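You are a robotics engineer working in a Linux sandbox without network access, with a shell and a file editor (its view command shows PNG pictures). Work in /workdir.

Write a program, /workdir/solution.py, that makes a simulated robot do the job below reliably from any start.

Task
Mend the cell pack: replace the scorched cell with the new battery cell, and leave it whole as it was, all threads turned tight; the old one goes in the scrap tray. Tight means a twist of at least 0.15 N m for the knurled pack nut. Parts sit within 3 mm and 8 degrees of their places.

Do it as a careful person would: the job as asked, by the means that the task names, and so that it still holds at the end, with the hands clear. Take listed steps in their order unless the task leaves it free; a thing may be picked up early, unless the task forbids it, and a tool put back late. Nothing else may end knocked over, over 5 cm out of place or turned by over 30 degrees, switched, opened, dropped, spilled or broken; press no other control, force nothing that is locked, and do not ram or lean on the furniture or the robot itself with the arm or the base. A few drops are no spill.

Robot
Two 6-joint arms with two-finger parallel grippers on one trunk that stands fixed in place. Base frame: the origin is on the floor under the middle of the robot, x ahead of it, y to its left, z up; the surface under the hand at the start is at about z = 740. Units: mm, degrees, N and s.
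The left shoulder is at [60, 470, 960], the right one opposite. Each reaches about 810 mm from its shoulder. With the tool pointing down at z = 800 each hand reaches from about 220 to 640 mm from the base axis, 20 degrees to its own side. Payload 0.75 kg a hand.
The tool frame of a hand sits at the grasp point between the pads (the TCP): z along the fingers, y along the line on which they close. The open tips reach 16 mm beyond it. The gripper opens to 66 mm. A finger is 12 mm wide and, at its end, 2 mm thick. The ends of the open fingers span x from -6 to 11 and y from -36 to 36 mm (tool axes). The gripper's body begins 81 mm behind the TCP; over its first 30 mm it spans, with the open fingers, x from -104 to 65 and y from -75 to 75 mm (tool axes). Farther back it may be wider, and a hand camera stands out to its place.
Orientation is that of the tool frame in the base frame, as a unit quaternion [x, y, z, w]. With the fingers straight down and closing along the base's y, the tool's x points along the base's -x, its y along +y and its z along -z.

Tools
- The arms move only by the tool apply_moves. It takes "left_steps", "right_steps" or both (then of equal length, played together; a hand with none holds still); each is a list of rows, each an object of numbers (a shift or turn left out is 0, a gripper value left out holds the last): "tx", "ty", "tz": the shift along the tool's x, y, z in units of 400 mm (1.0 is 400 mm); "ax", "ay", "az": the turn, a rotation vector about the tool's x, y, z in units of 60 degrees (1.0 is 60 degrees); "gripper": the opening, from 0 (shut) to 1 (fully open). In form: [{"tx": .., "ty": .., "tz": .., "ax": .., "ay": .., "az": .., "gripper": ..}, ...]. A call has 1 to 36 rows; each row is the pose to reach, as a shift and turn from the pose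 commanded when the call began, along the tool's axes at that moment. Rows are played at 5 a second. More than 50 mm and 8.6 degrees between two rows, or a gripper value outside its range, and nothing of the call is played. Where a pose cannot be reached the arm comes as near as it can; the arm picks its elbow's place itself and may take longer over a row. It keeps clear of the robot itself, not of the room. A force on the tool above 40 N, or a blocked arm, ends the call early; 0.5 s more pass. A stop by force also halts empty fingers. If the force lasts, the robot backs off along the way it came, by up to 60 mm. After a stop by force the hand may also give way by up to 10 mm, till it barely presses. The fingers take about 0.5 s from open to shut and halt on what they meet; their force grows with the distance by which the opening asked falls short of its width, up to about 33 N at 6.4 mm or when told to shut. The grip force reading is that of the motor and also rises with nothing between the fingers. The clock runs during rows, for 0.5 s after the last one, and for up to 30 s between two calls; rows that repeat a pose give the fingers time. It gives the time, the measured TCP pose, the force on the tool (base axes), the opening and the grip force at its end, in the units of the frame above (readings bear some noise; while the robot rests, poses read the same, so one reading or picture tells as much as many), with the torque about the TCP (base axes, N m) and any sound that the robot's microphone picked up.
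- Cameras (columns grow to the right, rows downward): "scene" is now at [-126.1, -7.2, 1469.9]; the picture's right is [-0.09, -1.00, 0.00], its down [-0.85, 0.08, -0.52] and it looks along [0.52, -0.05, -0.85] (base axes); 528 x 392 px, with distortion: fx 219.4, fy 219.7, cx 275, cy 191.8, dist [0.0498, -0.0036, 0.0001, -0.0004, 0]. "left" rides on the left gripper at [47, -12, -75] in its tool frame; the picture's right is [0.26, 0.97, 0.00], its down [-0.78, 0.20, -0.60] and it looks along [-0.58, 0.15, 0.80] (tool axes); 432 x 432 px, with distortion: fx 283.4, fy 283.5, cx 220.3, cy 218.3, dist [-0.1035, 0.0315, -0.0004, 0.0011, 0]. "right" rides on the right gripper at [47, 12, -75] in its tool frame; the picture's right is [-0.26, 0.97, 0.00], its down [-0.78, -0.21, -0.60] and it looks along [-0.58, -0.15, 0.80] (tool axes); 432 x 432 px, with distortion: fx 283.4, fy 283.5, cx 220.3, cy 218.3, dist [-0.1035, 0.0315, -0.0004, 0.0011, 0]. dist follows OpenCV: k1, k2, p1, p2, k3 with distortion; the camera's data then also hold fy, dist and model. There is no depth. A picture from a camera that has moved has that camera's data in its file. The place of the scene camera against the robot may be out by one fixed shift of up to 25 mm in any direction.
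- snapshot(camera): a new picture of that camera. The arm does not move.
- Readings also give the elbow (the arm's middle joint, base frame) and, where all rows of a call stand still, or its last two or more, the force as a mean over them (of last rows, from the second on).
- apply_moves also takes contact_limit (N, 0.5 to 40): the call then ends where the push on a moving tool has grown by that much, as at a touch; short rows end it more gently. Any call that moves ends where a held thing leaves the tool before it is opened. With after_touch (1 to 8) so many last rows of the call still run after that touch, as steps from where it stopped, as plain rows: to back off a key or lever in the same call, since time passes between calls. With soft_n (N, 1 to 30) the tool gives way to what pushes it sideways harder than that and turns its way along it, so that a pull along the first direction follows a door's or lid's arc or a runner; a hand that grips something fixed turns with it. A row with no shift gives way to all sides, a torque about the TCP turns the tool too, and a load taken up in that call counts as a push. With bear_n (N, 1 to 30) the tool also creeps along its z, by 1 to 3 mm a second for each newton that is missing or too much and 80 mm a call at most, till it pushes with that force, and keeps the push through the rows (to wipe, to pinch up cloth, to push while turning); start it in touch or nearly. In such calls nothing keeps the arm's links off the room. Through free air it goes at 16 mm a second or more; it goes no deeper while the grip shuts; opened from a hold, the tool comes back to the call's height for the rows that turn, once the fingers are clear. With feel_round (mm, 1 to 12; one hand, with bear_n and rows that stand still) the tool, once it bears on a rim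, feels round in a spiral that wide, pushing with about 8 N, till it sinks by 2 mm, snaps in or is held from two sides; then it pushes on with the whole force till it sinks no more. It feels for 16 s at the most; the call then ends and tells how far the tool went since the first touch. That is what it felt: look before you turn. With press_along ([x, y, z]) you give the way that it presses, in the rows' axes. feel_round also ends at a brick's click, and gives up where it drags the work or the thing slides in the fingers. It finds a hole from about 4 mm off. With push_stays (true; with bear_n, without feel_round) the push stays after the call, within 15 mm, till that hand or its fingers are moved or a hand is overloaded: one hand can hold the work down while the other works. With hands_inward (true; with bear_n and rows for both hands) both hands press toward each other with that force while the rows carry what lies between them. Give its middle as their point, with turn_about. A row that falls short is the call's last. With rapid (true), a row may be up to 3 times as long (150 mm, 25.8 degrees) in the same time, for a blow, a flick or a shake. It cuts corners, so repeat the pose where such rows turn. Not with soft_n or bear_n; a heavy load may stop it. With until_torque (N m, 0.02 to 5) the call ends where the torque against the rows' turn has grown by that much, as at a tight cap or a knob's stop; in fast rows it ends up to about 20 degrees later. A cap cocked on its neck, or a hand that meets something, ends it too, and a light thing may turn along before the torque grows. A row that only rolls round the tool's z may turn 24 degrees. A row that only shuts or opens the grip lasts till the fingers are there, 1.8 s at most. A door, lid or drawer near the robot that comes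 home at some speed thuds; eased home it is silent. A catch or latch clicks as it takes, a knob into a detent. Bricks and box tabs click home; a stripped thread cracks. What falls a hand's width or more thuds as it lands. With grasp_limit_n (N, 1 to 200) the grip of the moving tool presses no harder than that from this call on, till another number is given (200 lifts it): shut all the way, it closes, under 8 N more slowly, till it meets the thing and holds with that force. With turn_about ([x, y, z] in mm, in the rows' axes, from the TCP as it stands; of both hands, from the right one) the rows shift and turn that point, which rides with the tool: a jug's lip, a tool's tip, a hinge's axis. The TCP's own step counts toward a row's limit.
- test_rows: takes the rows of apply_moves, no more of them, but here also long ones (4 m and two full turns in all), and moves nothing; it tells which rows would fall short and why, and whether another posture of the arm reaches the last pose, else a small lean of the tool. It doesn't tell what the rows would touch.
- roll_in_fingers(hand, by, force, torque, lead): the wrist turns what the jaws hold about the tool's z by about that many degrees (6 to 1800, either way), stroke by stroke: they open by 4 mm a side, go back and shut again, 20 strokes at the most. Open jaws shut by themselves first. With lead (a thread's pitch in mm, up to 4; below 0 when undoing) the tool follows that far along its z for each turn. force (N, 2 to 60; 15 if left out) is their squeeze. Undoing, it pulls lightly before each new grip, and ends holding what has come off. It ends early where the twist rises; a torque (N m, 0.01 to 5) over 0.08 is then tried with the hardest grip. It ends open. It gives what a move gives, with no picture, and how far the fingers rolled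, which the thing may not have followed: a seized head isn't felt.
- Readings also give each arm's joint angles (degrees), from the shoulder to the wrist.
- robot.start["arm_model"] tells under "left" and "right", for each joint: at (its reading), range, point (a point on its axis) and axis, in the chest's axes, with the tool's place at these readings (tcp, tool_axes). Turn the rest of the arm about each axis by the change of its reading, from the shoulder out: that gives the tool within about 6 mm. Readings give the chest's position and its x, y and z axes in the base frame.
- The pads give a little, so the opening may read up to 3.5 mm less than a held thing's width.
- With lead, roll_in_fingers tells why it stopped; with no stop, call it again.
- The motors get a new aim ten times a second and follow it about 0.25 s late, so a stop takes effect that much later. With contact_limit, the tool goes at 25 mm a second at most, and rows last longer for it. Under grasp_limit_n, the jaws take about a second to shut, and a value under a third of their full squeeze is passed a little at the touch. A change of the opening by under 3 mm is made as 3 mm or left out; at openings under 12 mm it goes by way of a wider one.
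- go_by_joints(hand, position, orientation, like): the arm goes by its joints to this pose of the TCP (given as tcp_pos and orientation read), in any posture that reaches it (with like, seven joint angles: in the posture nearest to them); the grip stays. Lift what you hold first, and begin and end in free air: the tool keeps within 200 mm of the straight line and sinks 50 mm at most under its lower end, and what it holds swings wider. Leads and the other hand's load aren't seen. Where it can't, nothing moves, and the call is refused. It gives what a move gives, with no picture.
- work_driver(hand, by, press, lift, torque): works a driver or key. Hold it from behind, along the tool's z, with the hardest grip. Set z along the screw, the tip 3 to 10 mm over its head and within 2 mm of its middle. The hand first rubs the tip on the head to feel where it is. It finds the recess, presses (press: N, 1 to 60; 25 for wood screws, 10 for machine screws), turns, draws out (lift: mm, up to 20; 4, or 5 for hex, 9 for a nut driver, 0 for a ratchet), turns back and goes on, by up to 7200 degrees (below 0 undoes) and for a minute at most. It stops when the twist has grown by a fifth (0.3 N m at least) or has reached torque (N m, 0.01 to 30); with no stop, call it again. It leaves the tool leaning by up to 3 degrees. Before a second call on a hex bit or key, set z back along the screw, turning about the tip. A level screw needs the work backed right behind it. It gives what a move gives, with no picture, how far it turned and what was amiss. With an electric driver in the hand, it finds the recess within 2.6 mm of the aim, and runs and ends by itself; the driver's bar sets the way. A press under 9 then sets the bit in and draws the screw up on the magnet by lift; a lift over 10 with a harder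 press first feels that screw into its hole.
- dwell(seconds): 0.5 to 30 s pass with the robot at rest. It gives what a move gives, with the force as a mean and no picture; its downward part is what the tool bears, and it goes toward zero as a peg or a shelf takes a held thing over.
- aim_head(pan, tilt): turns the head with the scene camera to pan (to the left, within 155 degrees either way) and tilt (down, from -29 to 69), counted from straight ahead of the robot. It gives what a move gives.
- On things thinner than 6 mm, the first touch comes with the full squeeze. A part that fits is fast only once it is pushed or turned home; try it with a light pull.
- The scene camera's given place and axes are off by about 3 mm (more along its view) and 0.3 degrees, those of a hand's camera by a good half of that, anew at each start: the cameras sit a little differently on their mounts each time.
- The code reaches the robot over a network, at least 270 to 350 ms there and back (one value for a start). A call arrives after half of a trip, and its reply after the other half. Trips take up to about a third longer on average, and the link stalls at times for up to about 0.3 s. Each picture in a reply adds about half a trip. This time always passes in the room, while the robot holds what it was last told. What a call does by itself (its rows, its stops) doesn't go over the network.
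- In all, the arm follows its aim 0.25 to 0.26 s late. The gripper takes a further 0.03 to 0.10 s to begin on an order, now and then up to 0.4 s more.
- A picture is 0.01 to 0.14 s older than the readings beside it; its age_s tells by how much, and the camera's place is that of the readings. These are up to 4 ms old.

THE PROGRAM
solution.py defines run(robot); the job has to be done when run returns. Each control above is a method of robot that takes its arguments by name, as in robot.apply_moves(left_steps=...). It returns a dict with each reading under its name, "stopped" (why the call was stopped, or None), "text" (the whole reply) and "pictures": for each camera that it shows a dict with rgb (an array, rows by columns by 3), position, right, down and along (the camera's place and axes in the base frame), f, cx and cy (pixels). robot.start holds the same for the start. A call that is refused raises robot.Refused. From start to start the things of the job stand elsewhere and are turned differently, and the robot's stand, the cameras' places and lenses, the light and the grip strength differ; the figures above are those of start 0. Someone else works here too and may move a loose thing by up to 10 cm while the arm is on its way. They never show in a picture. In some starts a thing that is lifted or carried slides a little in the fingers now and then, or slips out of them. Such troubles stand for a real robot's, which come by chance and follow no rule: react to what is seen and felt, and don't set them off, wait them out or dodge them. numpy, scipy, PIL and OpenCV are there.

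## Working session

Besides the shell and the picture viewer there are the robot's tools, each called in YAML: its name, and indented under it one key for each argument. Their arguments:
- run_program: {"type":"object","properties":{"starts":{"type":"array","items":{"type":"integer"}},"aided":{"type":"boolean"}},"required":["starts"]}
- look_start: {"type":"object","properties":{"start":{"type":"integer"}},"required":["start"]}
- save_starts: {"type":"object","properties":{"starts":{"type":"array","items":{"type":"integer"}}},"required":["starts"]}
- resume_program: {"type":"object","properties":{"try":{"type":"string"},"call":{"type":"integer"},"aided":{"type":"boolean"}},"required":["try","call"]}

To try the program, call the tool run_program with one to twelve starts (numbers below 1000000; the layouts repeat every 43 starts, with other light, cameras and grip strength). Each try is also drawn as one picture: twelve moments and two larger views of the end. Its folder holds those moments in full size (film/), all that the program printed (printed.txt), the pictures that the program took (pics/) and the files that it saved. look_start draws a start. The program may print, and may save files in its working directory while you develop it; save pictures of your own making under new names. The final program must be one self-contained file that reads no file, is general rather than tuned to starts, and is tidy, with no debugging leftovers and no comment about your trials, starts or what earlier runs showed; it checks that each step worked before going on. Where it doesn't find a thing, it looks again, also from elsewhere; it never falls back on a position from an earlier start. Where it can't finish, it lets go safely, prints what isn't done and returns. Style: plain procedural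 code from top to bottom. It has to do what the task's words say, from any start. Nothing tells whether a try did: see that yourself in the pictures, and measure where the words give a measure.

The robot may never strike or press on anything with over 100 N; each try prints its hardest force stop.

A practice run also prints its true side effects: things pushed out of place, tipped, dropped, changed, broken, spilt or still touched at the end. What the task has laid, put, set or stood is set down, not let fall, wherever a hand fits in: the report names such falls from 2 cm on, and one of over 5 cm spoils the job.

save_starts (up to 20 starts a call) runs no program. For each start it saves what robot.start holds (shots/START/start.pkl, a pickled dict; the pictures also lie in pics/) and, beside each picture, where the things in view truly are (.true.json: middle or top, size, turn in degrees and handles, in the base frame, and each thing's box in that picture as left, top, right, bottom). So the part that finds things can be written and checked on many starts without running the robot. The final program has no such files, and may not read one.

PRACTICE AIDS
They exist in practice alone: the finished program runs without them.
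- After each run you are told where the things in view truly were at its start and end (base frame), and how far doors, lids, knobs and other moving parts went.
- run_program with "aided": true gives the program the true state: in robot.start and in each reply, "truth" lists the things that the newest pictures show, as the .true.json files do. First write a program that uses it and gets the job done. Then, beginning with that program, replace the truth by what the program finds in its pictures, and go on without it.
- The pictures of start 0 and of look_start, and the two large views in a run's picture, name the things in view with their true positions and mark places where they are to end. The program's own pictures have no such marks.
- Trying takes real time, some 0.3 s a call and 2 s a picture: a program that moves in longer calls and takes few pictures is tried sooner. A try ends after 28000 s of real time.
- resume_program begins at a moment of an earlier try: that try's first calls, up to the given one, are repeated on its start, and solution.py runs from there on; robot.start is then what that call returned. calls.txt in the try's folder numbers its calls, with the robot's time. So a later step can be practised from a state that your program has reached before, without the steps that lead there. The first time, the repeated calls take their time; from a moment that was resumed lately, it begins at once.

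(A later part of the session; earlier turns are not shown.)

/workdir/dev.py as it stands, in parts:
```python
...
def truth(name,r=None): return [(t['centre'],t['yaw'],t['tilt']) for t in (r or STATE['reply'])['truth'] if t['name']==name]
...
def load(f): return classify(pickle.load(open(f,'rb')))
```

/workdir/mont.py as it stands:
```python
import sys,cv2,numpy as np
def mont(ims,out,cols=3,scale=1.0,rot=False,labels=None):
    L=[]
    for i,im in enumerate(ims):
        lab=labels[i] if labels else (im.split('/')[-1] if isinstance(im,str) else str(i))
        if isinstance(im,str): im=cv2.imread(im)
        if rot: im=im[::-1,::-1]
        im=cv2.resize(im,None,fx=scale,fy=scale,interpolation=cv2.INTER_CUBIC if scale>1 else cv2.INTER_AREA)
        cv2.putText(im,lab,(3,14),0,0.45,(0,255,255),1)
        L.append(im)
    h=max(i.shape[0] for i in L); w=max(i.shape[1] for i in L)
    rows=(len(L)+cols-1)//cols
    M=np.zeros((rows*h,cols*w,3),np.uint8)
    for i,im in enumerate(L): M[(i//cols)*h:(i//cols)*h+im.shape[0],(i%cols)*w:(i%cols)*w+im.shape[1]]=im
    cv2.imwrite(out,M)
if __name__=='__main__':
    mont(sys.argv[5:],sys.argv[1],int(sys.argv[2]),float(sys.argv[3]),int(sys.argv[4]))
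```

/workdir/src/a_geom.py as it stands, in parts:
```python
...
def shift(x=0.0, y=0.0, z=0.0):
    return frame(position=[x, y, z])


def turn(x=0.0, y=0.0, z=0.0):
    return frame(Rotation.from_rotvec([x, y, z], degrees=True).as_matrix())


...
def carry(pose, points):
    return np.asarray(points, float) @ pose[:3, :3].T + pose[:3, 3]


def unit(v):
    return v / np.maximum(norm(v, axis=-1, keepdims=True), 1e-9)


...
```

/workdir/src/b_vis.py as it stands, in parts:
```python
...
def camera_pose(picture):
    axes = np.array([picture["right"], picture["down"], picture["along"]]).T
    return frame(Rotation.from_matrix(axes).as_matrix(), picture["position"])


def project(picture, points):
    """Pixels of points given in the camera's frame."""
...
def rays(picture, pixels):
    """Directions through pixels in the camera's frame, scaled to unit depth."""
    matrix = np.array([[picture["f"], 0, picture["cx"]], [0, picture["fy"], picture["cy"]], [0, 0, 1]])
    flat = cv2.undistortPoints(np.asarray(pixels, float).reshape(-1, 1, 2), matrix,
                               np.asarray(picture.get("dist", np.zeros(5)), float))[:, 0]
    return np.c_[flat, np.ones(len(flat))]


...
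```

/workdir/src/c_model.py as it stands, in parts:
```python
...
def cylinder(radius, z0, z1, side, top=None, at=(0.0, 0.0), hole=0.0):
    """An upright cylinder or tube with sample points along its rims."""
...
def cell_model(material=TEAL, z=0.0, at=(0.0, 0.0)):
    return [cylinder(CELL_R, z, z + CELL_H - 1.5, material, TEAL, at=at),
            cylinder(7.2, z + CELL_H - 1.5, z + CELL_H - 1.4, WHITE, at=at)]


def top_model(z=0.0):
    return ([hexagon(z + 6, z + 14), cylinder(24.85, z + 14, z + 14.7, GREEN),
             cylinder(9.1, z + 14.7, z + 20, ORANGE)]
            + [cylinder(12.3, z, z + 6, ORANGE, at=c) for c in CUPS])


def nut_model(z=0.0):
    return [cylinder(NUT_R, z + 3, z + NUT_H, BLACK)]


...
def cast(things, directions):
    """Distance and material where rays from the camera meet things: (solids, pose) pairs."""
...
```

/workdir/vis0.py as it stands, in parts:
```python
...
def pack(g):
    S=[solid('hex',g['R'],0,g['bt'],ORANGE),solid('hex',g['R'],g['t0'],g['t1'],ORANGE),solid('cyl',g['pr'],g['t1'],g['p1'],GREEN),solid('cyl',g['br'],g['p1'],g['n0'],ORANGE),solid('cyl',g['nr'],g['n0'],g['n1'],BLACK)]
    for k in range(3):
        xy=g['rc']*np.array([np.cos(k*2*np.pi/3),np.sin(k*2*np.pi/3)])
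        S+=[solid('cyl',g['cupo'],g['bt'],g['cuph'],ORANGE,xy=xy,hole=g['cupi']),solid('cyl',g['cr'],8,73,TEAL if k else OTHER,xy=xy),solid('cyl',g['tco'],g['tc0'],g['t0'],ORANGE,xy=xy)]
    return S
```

run_program:
  starts: [2,3,5,6,8,12,14,15,22,23,28,31]
  aided: true

```text
start 2: the program ran to its end; ended at 12 s after 10 calls; force stops 0; side effects: none; picture: runs/032_start2/film.png
truly, at the start (base frame, mm): cell pack base middle [363.0, 88.0, 787.0], turned -26.0 degrees; battery cell middle [355.0, 101.0, 780.0], turned -26.0 degrees; battery cell middle [331.0, -66.0, 772.0], turned -6.0 degrees; cell pack top middle [363.0, 88.0, 817.0], turned -26.0 degrees; knurled pack nut middle [363.0, 88.0, 834.0], turned -26.0 degrees; scorched cell middle [357.0, 74.0, 780.0], turned -26.0 degrees; scrap top [263.0, -221.0, 744.0], turned -80.0 degrees; leaflet middle [564.0, -88.0, 873.0], turned -93.0 degrees; scrap tray middle [263.0, -221.0, 757.0], turned -80.0 degrees
truly, at the end (base frame, mm): cell pack base middle [363.0, 88.0, 787.0], turned -26.0 degrees; battery cell middle [355.0, 101.0, 780.0], turned -26.0 degrees; battery cell middle [331.0, -66.0, 772.0], turned -6.0 degrees; cell pack top middle [363.0, 88.0, 817.0], turned -26.0 degrees; knurled pack nut middle [363.0, 88.0, 834.0], turned -26.0 degrees; scorched cell middle [357.0, 74.0, 780.0], turned -26.0 degrees; scrap top [263.0, -221.0, 744.0], turned -80.0 degrees; scrap tray middle [263.0, -221.0, 757.0], turned -80.0 degrees; leaflet middle [564.0, -88.0, 873.0], turned -93.0 degrees

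start 3: the program ran to its end; ended at 11 s after 10 calls; force stops 0; side effects: none; picture: runs/032_start3/film.png
truly, at the start (base frame, mm): cell pack base middle [327.0, 57.0, 787.0], turned -82.0 degrees; battery cell middle [337.0, 45.0, 780.0], turned -82.0 degrees; battery cell middle [333.0, 71.0, 780.0], turned -82.0 degrees; battery cell middle [218.0, 142.0, 772.0], turned -4.0 degrees; cell pack top middle [327.0, 57.0, 817.0], turned -82.0 degrees; knurled pack nut middle [327.0, 57.0, 834.0], turned -82.0 degrees; scorched cell middle [312.0, 55.0, 780.0], turned -82.0 degrees; scrap top [416.0, -91.0, 744.0], turned -69.0 degrees; scrap tray middle [416.0, -91.0, 757.0], turned -69.0 degrees; leaflet middle [661.0, -60.0, 873.0], turned -75.0 degrees
truly, at the end (base frame, mm): cell pack base middle [327.0, 57.0, 787.0], turned -82.0 degrees; battery cell middle [333.0, 71.0, 780.0], turned -82.0 degrees; battery cell middle [218.0, 142.0, 772.0], turned -4.0 degrees; cell pack top middle [327.0, 57.0, 817.0], turned -82.0 degrees; knurled pack nut middle [327.0, 57.0, 834.0], turned -82.0 degrees; scorched cell middle [312.0, 55.0, 780.0], turned -82.0 degrees; scrap top [416.0, -91.0, 744.0], turned -69.0 degrees; scrap tray middle [416.0, -91.0, 757.0], turned -69.0 degrees

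start 5: the program ran to its end; ended at 13 s after 10 calls; force stops 0; side effects: none; picture: runs/032_start5/film.png
truly, at the start (base frame, mm): cell pack base middle [309.0, 252.0, 787.0], turned -72.0 degrees; battery cell middle [332.0, 346.0, 772.0], turned -15.0 degrees; cell pack top middle [309.0, 252.0, 817.0], turned -72.0 degrees; knurled pack nut middle [309.0, 252.0, 834.0], turned -72.0 degrees; scorched cell middle [294.0, 247.0, 780.0], turned -72.0 degrees; scrap top [284.0, 92.0, 744.0], turned -38.0 degrees; scrap tray middle [284.0, 92.0, 757.0], turned -38.0 degrees; leaflet middle [424.0, 515.0, 873.0], turned -36.0 degrees
truly, at the end (base frame, mm): cell pack base middle [309.0, 252.0, 787.0], turned -72.0 degrees; battery cell middle [312.0, 267.0, 780.0], turned -72.0 degrees; battery cell middle [332.0, 346.0, 772.0], turned -15.0 degrees; cell pack top middle [309.0, 252.0, 817.0], turned -72.0 degrees; knurled pack nut middle [309.0, 252.0, 834.0], turned -72.0 degrees; scorched cell middle [294.0, 247.0, 780.0], turned -72.0 degrees; scrap top [284.0, 92.0, 744.0], turned -38.0 degrees; leaflet middle [424.0, 515.0, 873.0], turned -36.0 degrees; scrap tray middle [284.0, 92.0, 757.0], turned -38.0 degrees

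start 6: the program ran to its end; ended at 13 s after 10 calls; force stops 0; side effects: none; picture: runs/032_start6/film.png
truly, at the start (base frame, mm): cell pack base middle [328.0, 24.0, 787.0], turned -79.0 degrees; battery cell middle [333.0, 39.0, 780.0], turned -79.0 degrees; battery cell middle [439.0, -45.0, 772.0], turned -79.0 degrees; cell pack top middle [328.0, 24.0, 817.0], turned -79.0 degrees; knurled pack nut middle [328.0, 24.0, 834.0], turned -79.0 degrees; scorched cell middle [313.0, 21.0, 780.0], turned -79.0 degrees; scrap top [296.0, -158.0, 744.0], turned -47.0 degrees; scrap tray middle [296.0, -158.0, 757.0], turned -47.0 degrees; leaflet middle [577.0, -45.0, 873.0], turned -94.0 degrees
truly, at the end (base frame, mm): cell pack base middle [328.0, 24.0, 787.0], turned -79.0 degrees; battery cell middle [439.0, -45.0, 772.0], turned -79.0 degrees; cell pack top middle [328.0, 24.0, 817.0], turned -79.0 degrees; knurled pack nut middle [328.0, 24.0, 834.0], turned -79.0 degrees; scorched cell middle [313.0, 21.0, 780.0], turned -79.0 degrees; scrap top [296.0, -158.0, 744.0], turned -47.0 degrees; leaflet middle [577.0, -45.0, 873.0], turned -94.0 degrees; scrap tray middle [296.0, -158.0, 757.0], turned -47.0 degrees

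start 8: the program ran to its end; ended at 12 s after 10 calls; force stops 0; side effects: none; picture: runs/032_start8/film.png
truly, at the start (base frame, mm): cell pack base middle [381.0, 106.0, 787.0], turned -77.0 degrees; battery cell middle [392.0, 95.0, 780.0], turned -77.0 degrees; battery cell middle [200.0, 62.0, 772.0], turned 28.0 degrees; cell pack top middle [381.0, 106.0, 817.0], turned -77.0 degrees; knurled pack nut middle [381.0, 106.0, 834.0], turned -77.0 degrees; scorched cell middle [366.0, 103.0, 780.0], turned -77.0 degrees; scrap top [362.0, -93.0, 744.0], turned 124.0 degrees; scrap tray middle [362.0, -93.0, 757.0], turned 124.0 degrees; leaflet middle [633.0, -36.0, 873.0], turned -86.0 degrees
truly, at the end (base frame, mm): cell pack base middle [381.0, 106.0, 787.0], turned -77.0 degrees; battery cell middle [392.0, 95.0, 780.0], turned -77.0 degrees; battery cell middle [386.0, 121.0, 780.0], turned -77.0 degrees; battery cell middle [200.0, 62.0, 772.0], turned 28.0 degrees; cell pack top middle [381.0, 106.0, 817.0], turned -77.0 degrees; scorched cell middle [366.0, 103.0, 780.0], turned -77.0 degrees; scrap top [362.0, -93.0, 744.0], turned 124.0 degrees; scrap tray middle [362.0, -93.0, 757.0], turned 124.0 degrees; leaflet middle [633.0, -36.0, 873.0], turned -86.0 degrees

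start 12: the program ran to its end; ended at 13 s after 10 calls; force stops 0; side effects: none; picture: runs/032_start12/film.png
truly, at the start (base frame, mm): cell pack base middle [312.0, 217.0, 787.0], turned -67.0 degrees; battery cell middle [324.0, 207.0, 780.0], turned -67.0 degrees; battery cell middle [313.0, 232.0, 780.0], turned -67.0 degrees; battery cell middle [204.0, 78.0, 772.0], turned -43.0 degrees; cell pack top middle [311.0, 217.0, 817.0], turned -67.0 degrees; knurled pack nut middle [312.0, 217.0, 834.0], turned -67.0 degrees; scorched cell middle [297.0, 211.0, 780.0], turned -67.0 degrees; scrap top [286.0, -30.0, 744.0], turned -170.0 degrees; scrap tray middle [286.0, -30.0, 757.0], turned -170.0 degrees; leaflet middle [598.0, 115.0, 873.0], turned -86.0 degrees
truly, at the end (base frame, mm): cell pack base middle [312.0, 217.0, 787.0], turned -67.0 degrees; battery cell middle [204.0, 78.0, 772.0], turned -43.0 degrees; cell pack top middle [311.0, 217.0, 817.0], turned -67.0 degrees; knurled pack nut middle [312.0, 217.0, 834.0], turned -67.0 degrees; scorched cell middle [297.0, 211.0, 780.0], turned -67.0 degrees; scrap top [286.0, -30.0, 744.0], turned -170.0 degrees; scrap tray middle [286.0, -30.0, 757.0], turned -170.0 degrees; leaflet middle [598.0, 115.0, 873.0], turned -86.0 degrees

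start 14: the program ran to its end; ended at 13 s after 10 calls; force stops 0; side effects: none; picture: runs/032_start14/film.png
truly, at the start (base frame, mm): cell pack base middle [291.0, -24.0, 787.0], turned -59.0 degrees; battery cell middle [362.0, 164.0, 772.0], turned -72.0 degrees; cell pack top middle [291.0, -24.0, 817.0], turned -59.0 degrees; knurled pack nut middle [291.0, -24.0, 834.0], turned -59.0 degrees; scorched cell middle [277.0, -32.0, 780.0], turned -59.0 degrees; scrap top [477.0, 45.0, 744.0], turned -42.0 degrees; scrap tray middle [477.0, 45.0, 757.0], turned -42.0 degrees; leaflet middle [694.0, 53.0, 873.0], turned -86.0 degrees
truly, at the end (base frame, mm): cell pack base middle [291.0, -24.0, 787.0], turned -59.0 degrees; battery cell middle [362.0, 164.0, 772.0], turned -72.0 degrees; cell pack top middle [291.0, -24.0, 817.0], turned -59.0 degrees; knurled pack nut middle [291.0, -24.0, 834.0], turned -59.0 degrees; scrap top [477.0, 45.0, 744.0], turned -42.0 degrees; scrap tray middle [477.0, 45.0, 757.0], turned -42.0 degrees; leaflet middle [694.0, 53.0, 873.0], turned -86.0 degrees

start 15: the program ran to its end; ended at 12 s after 10 calls; force stops 0; side effects: none; picture: runs/032_start15/film.png
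truly, at the start (base frame, mm): cell pack base middle [436.0, -118.0, 787.0], turned -132.0 degrees; battery cell middle [432.0, -133.0, 780.0], turned -132.0 degrees; battery cell middle [450.0, -113.0, 780.0], turned -132.0 degrees; battery cell middle [314.0, -110.0, 772.0], turned -17.0 degrees; cell pack top middle [436.0, -118.0, 817.0], turned -132.0 degrees; knurled pack nut middle [436.0, -118.0, 834.0], turned -132.0 degrees; scorched cell middle [424.0, -107.0, 780.0], turned -132.0 degrees; scrap top [317.0, -301.0, 744.0], turned -89.0 degrees; scrap tray middle [317.0, -301.0, 757.0], turned -89.0 degrees; leaflet middle [674.0, 22.0, 873.0], turned -110.0 degrees
truly, at the end (base frame, mm): cell pack base middle [436.0, -118.0, 787.0], turned -132.0 degrees; battery cell middle [432.0, -133.0, 780.0], turned -132.0 degrees; battery cell middle [314.0, -110.0, 772.0], turned -17.0 degrees; cell pack top middle [436.0, -118.0, 817.0], turned -132.0 degrees; knurled pack nut middle [436.0, -118.0, 834.0], turned -132.0 degrees; scorched cell middle [424.0, -107.0, 780.0], turned -132.0 degrees; scrap top [317.0, -301.0, 744.0], turned -89.0 degrees; scrap tray middle [317.0, -301.0, 757.0], turned -89.0 degrees; leaflet middle [674.0, 22.0, 873.0], turned -110.0 degrees

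start 22: the program ran to its end; ended at 13 s after 10 calls; force stops 0; side effects: none; picture: runs/032_start22/film.png
truly, at the start (base frame, mm): cell pack base middle [438.0, 67.0, 787.0], turned -37.0 degrees; battery cell middle [432.0, 81.0, 780.0], turned -37.0 degrees; battery cell middle [368.0, 66.0, 772.0], turned -170.0 degrees; cell pack top middle [438.0, 67.0, 817.0], turned -37.0 degrees; knurled pack nut middle [438.0, 67.0, 834.0], turned -37.0 degrees; scorched cell middle [429.0, 54.0, 780.0], turned -37.0 degrees; scrap top [422.0, -91.0, 744.0], turned 176.0 degrees; scrap tray middle [422.0, -91.0, 757.0], turned 176.0 degrees; leaflet middle [634.0, -57.0, 873.0], turned -86.0 degrees
truly, at the end (base frame, mm): cell pack base middle [438.0, 67.0, 787.0], turned -37.0 degrees; battery cell middle [454.0, 65.0, 780.0], turned -37.0 degrees; battery cell middle [432.0, 81.0, 780.0], turned -37.0 degrees; battery cell middle [368.0, 66.0, 772.0], turned -170.0 degrees; cell pack top middle [438.0, 67.0, 817.0], turned -37.0 degrees; knurled pack nut middle [438.0, 67.0, 834.0], turned -37.0 degrees; scorched cell middle [429.0, 54.0, 780.0], turned -37.0 degrees; scrap top [422.0, -91.0, 744.0], turned 176.0 degrees; scrap tray middle [422.0, -91.0, 757.0], turned 176.0 degrees; leaflet middle [634.0, -57.0, 873.0], turned -86.0 degrees

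start 23: the program ran to its end; ended at 12 s after 10 calls; force stops 0; side effects: none; picture: runs/032_start23/film.png
truly, at the start (base frame, mm): cell pack base middle [438.0, -8.0, 787.0], turned -25.0 degrees; battery cell middle [429.0, 5.0, 780.0], turned -25.0 degrees; battery cell middle [300.0, -27.0, 772.0], turned -177.0 degrees; cell pack top middle [438.0, -8.0, 817.0], turned -25.0 degrees; knurled pack nut middle [438.0, -8.0, 834.0], turned -25.0 degrees; scorched cell middle [431.0, -22.0, 780.0], turned -25.0 degrees; scrap top [437.0, -154.0, 744.0], turned 19.0 degrees; scrap tray middle [437.0, -154.0, 757.0], turned 19.0 degrees; leaflet middle [670.0, -20.0, 873.0], turned -91.0 degrees
truly, at the end (base frame, mm): cell pack base middle [438.0, -8.0, 787.0], turned -25.0 degrees; battery cell middle [429.0, 5.0, 780.0], turned -25.0 degrees; battery cell middle [300.0, -27.0, 772.0], turned -177.0 degrees; cell pack top middle [438.0, -8.0, 817.0], turned -25.0 degrees; knurled pack nut middle [438.0, -8.0, 834.0], turned -25.0 degrees; scorched cell middle [431.0, -22.0, 780.0], turned -25.0 degrees; scrap top [437.0, -154.0, 744.0], turned 19.0 degrees; scrap tray middle [437.0, -154.0, 757.0], turned 19.0 degrees; leaflet middle [670.0, -20.0, 873.0], turned -91.0 degrees

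start 28: the program ran to its end; ended at 12 s after 10 calls; force stops 0; side effects: none; picture: runs/032_start28/film.png
truly, at the start (base frame, mm): cell pack base middle [485.0, 56.0, 787.0], turned -136.0 degrees; battery cell middle [481.0, 41.0, 780.0], turned -136.0 degrees; battery cell middle [445.0, -34.0, 772.0], turned 8.0 degrees; cell pack top middle [485.0, 56.0, 817.0], turned -136.0 degrees; knurled pack nut middle [485.0, 56.0, 834.0], turned -136.0 degrees; scorched cell middle [474.0, 67.0, 780.0], turned -136.0 degrees; scrap top [429.0, -220.0, 744.0], turned -124.0 degrees; scrap tray middle [429.0, -220.0, 757.0], turned -124.0 degrees
truly, at the end (base frame, mm): cell pack base middle [485.0, 56.0, 787.0], turned -136.0 degrees; battery cell middle [481.0, 41.0, 780.0], turned -136.0 degrees; battery cell middle [500.0, 60.0, 780.0], turned -136.0 degrees; battery cell middle [445.0, -34.0, 772.0], turned 8.0 degrees; cell pack top middle [485.0, 56.0, 817.0], turned -136.0 degrees; knurled pack nut middle [485.0, 56.0, 834.0], turned -136.0 degrees; scorched cell middle [474.0, 67.0, 780.0], turned -136.0 degrees; scrap top [429.0, -220.0, 744.0], turned -124.0 degrees; scrap tray middle [429.0, -220.0, 757.0], turned -124.0 degrees; leaflet middle [711.0, 124.0, 873.0], turned -111.0 degrees

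start 31: the program ran to its end; ended at 13 s after 10 calls; force stops 0; side effects: none; picture: runs/032_start31/film.png
truly, at the start (base frame, mm): cell pack base middle [263.0, 55.0, 787.0], turned -12.0 degrees; battery cell middle [251.0, 66.0, 780.0], turned -12.0 degrees; battery cell middle [422.0, 141.0, 772.0], turned -135.0 degrees; cell pack top middle [263.0, 55.0, 817.0], turned -12.0 degrees; knurled pack nut middle [263.0, 55.0, 834.0], turned -12.0 degrees; scorched cell middle [260.0, 40.0, 780.0], turned -12.0 degrees; scrap top [486.0, -3.0, 744.0], turned -74.0 degrees; leaflet middle [589.0, 350.0, 873.0], turned -59.0 degrees; scrap tray middle [486.0, -3.0, 757.0], turned -74.0 degrees
truly, at the end (base frame, mm): cell pack base middle [263.0, 55.0, 787.0], turned -12.0 degrees; battery cell middle [251.0, 66.0, 780.0], turned -12.0 degrees; battery cell middle [422.0, 141.0, 772.0], turned -135.0 degrees; cell pack top middle [263.0, 55.0, 817.0], turned -12.0 degrees; knurled pack nut middle [263.0, 55.0, 834.0], turned -12.0 degrees; scorched cell middle [260.0, 40.0, 780.0], turned -12.0 degrees; scrap top [486.0, -3.0, 744.0], turned -74.0 degrees; scrap tray middle [486.0, -3.0, 757.0], turned -74.0 degrees; leaflet middle [589.0, 350.0, 873.0], turned -59.0 degrees
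```

```bash
cd /workdir && cat > x.py <<'E'
exec(open('dev.py').read())
R=sorted(glob.glob('runs/032_*'))
for n,sc,rot,c in(('scene',.9,0,4),('pack',1,1,4),('cell',1,1,4)):
    ims=[pickle.load(open(r+'/'+n+'.pic','rb'))['rgb'][:,:,::-1] for r in R]
    if n!='scene': ims=[i[30:290,86:346] for i in ims]; c=6
    else: ims=[i[20:300] for i in ims]
    mont(ims,f'/tmp/{n}.png',c,sc,rot,[r[14:] for r in R])
cv2.imwrite('/tmp/m.png',np.vstack([cv2.imread('/tmp/pack.png'),cv2.imread('/tmp/cell.png')]))
E
python3 x.py
```

```text
(no output)
```

View /tmp/scene.png

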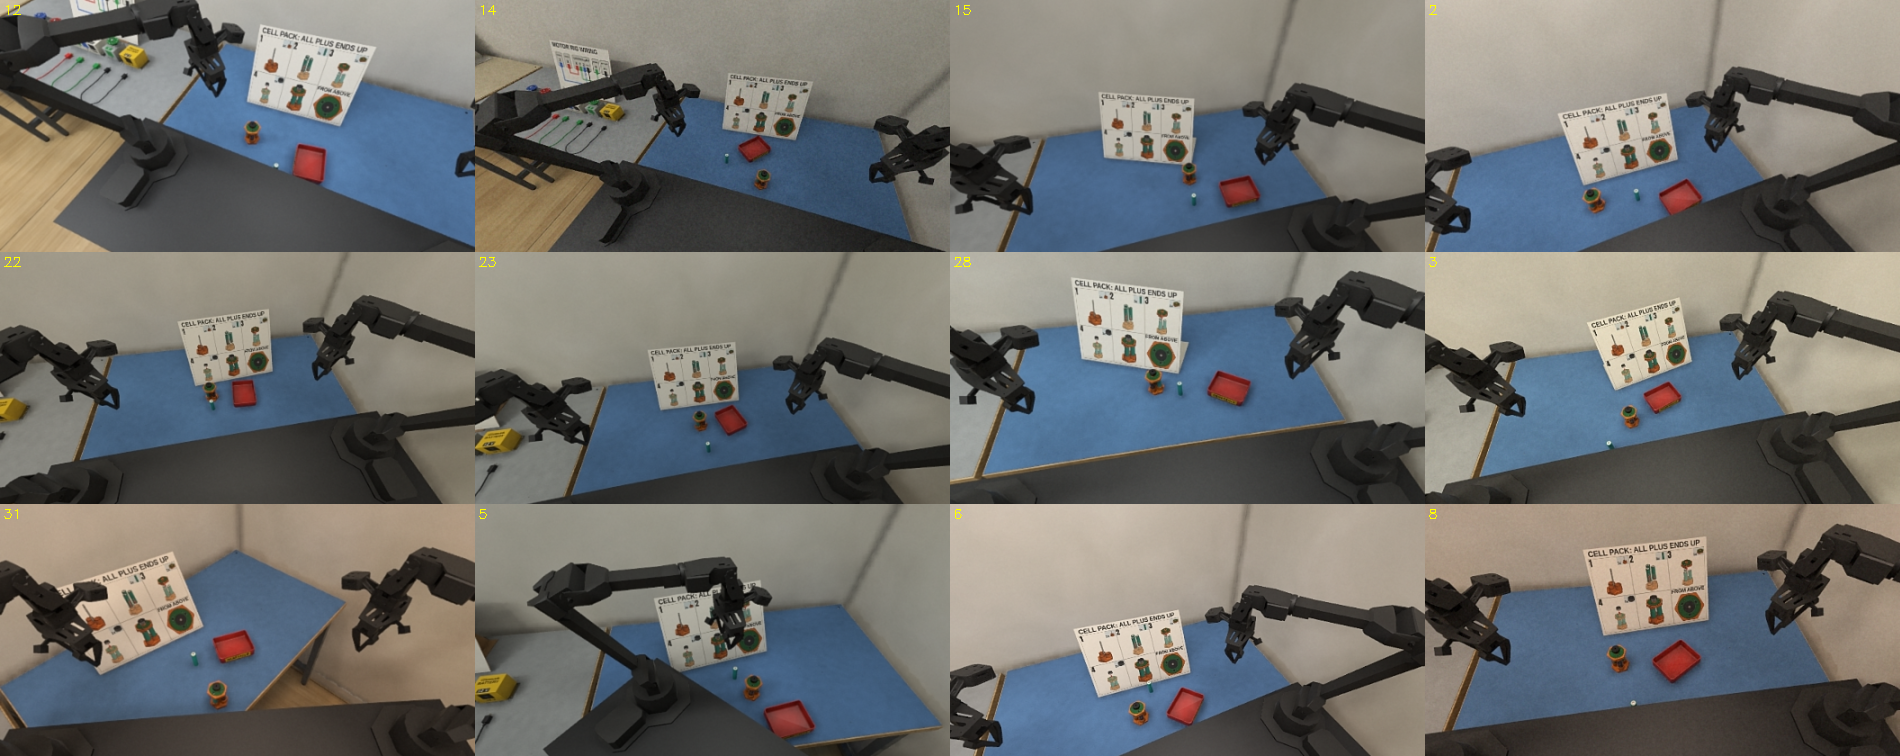

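View /tmp/m.png

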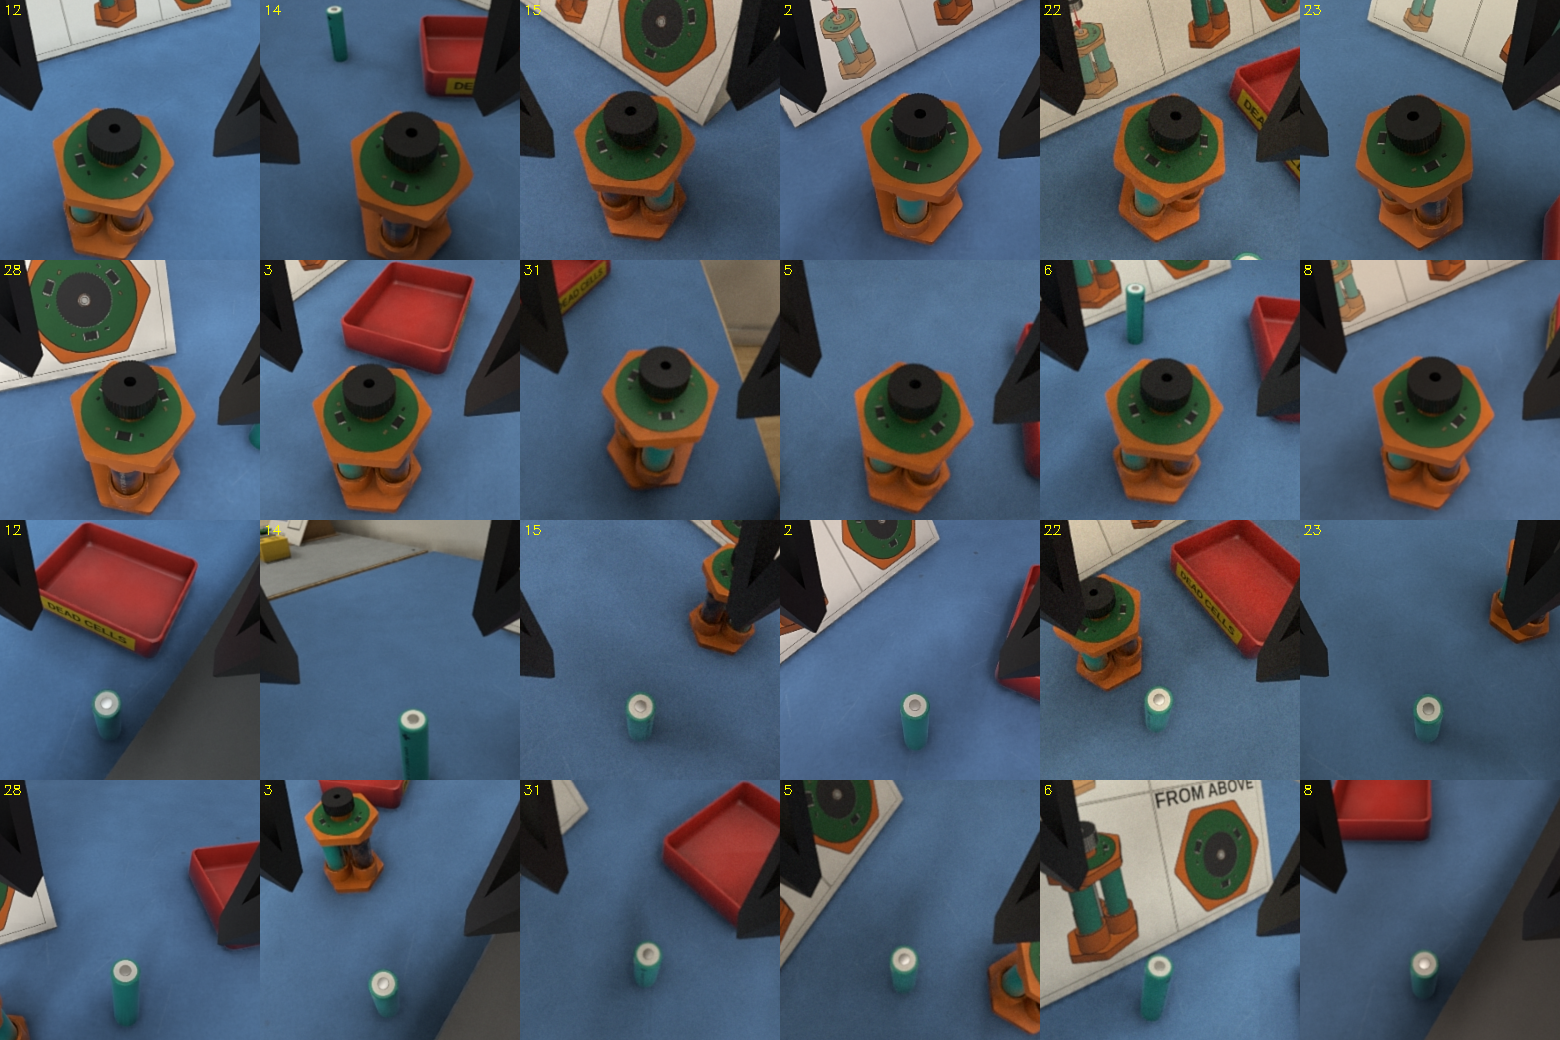

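```bash
cd /workdir && cat > x.py <<'E'
exec(open('dev.py').read())
R=sorted(glob.glob('runs/032_*'))
PACK=BASE+top_model(TOP_Z)+nut_model(NUT_Z)+[cylinder(CELL_R,8,72,OTHER,at=c) for c in CUPS]
D={}
def feat(p):
    s=cv2.GaussianBlur(p['image'],(0,0),.7)+6
    F=np.dstack([np.log(s[...,0]/s[...,1]),np.log(s[...,2]/s[...,1]),np.log(s[...,1])])
    m=(F[...,1]-F[...,0]>.3)&(F[...,1]>.05)&(s[...,2]>50)
    med=np.median(F[m],0); return F-med,med,m
def onplane(p,px,z):
    C=p['pose']; d=C[:3,:3]@rays(p,px)[0]; return C[:3,3]+d*(z-C[2,3])/d[2]
meds=[]
for r in R:
    p=load(r+'/pack.pic'); F,med,m=feat(p); meds.append(med)
    g=cv2.blur(p['like'][...,GREEN],(90,90)); g[220:]=0; y,x=np.unravel_index(g.argmax(),g.shape)
    P=onplane(p,[x,y],815); yaw=truth('cell pack top',p)[0][1]-90
    M,q,n=fit(p,PACK,inv(p['pose'])@shift(P[0],P[1],740)@turn(z=yaw),p['fingers'],reaches=(30,20,12,8,5,3,3),pivot=80)
    px=np.mgrid[:432,:432][::-1].reshape(2,-1).T
    d,lab=cast([(PACK,M)]+p['fingers'],unit(rays(p,px))); lab=lab.reshape(432,432)
    for k,n_ in((ORANGE,'orange'),(GREEN,'green'),(BLACK,'nut'),(FINGER,'finger')):
        e=cv2.erode((lab==k).astype(np.uint8),np.ones((5,5)))>0; D.setdefault(n_,[]).append(F[e])
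    D.setdefault('mat',[]).append(F[cv2.erode(m.astype(np.uint8),np.ones((9,9)))>0])
    p=load(r+'/cell.pic'); F,med,m=feat(p); meds.append(med)
    g=cv2.blur(p['like'][...,WHITE],(15,15))*cv2.blur(p['like'][...,TEAL],(41,41)); g[250:]=0; y,x=np.unravel_index(g.argmax(),g.shape)
    P=onplane(p,[x,y],804); M,q2,n=fit(p,cell_model(),inv(p['pose'])@shift(P[0],P[1],740),p['fingers'],spread=(20,20,10,2,2,.01),pivot=64)
    d,lab=cast([(cell_model(),M)]+p['fingers'],unit(rays(p,px))); lab=lab.reshape(432,432)
    for k,n_ in((TEAL,'teal'),(WHITE,'white')):
        e=cv2.erode((lab==k).astype(np.uint8),np.ones((3,3)))>0; D.setdefault(n_,[]).append(F[e])
    p=load(r+'/scene.pic'); F,med,m=feat(p); meds.append(med); C=camera_pose(p)
    t=truth('scrap tray',p)[0]; X=carry(shift(*t[0])@turn(z=t[1]),np.random.uniform(-1,1,(300,3))*[40,30,0]); u=project(p,carry(inv(C),X)).astype(int); D.setdefault('tray',[]).append(F[u[:,1],u[:,0]])
    t=truth('leaflet',p)
    if t:
        X=carry(shift(*t[0][0])@turn(z=t[0][1]),np.random.uniform(-1,1,(300,3))*[180,0,60]+[0,-20,0]); u=project(p,carry(inv(C),X)).astype(int); D.setdefault('leaf',[]).append(F[u[:,1],u[:,0]])
    print(r[9:],round(q,2),round(q2,2),end='; ')
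print(); print(np.percentile(meds,[0,50,100],axis=0).T)
for k,v in D.items():
    a=np.percentile(np.vstack(v),[1,10,50,90,99],axis=0); print(k.ljust(7),*a.T)
E
python3 x.py
```

```text
start12 0.91 0.6; Traceback (most recent call last):
  File "/workdir/x.py", line 30, in <module>
    t=truth('scrap tray',p)[0]; X=carry(shift(*t[0])@turn(z=t[1]),np.random.uniform(-1,1,(300,3))*[40,30,0]); u=project(p,carry(inv(C),X)).astype(int); D.setdefault('tray',[]).append(F[u[:,1],u[:,0]])
      ~~~~~~~~~~~~~~~~~~~~~^^^
IndexError: list index out of range
```

```bash
cd /workdir && cat >> dev.py <<'E'
def layout(s):
    o={}
    for c in ['scene','left','right']:
        for t in json.load(open(f'/workdir/shots/{s%43}/pics/000_{c}.true.json'))['things']:
            n=t['name']; k={'cell pack base':'pack','cell pack top':'pack','scrap tray':'tray','scrap':'tray','leaflet':'leaflet'}.get(n)
            if n=='battery cell' and t['centre'][2]<776: k='new'
            if k: o[k]=(np.array(t.get('centre',t.get('top'))[:2]),t['yaw'])
    return o
E
sed -i "s/t=truth('scrap tray',p)\[0\]; X=carry(shift(\*t\[0\])/t=layout(int(r[14:]))['tray']; X=carry(shift(*t[0],757)/; s/yaw=truth('cell pack top',p)\[0\]\[1\]/yaw=layout(int(r[14:]))['pack'][1]/" x.py; python3 x.py
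```

```text
start12 0.91 0.6; start14 0.91 0.7; start15 0.93 0.6; start2 0.93 0.53; start22 0.95 0.64; start23 0.95 0.62; start28 0.96 0.76; start3 0.99 0.66; start31 0.92 0.74; start5 0.98 0.1; start6 0.98 0.69; start8 0.97 0.59; 
[[-0.37 -0.3  -0.22]
 [ 0.19  0.25  0.29]
 [ 4.47  4.68  4.86]]
orange  [0.82 0.87 0.91 0.98 1.09] [-1.45 -1.2  -1.03 -0.85 -0.64] [-1.23 -0.73 -0.34 -0.1   0.02]
green   [-0.54 -0.4  -0.26 -0.03  0.33] [-0.9  -0.81 -0.73 -0.6  -0.33] [-1.18 -0.74 -0.39 -0.22 -0.02]
nut     [-0.02  0.17  0.33  0.35  0.4 ] [-0.62 -0.44 -0.31 -0.28 -0.23] [-2.61 -1.6  -1.01 -0.9  -0.68]
finger  [0.02 0.23 0.33 0.38 0.48] [-0.45 -0.35 -0.28 -0.16 -0.03] [-1.99 -1.7  -1.31 -0.76  0.65]
mat     [-0.02 -0.01 -0.    0.02  0.04] [-0.03 -0.01  0.    0.01  0.02] [-0.51 -0.2   0.01  0.1   0.16]
teal    [-0.94 -0.83 -0.49  0.03  0.96] [-0.97 -0.36 -0.24 -0.14 -0.06] [-0.83 -0.57 -0.2   0.1   0.43]
white   [0.24 0.29 0.33 0.34 0.35] [-0.36 -0.34 -0.33 -0.31 -0.29] [0.14 0.29 0.51 0.65 0.76]
tray    [1.01 1.09 1.25 1.37 1.45] [-0.43 -0.39 -0.36 -0.33 -0.32] [-0.81 -0.71 -0.57 -0.37 -0.22]
leaf    [0.17 0.33 0.35 0.54 0.92] [-0.86 -0.52 -0.35 -0.32 -0.31] [-1.42 -0.73  0.42  0.58  0.6 ]
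```

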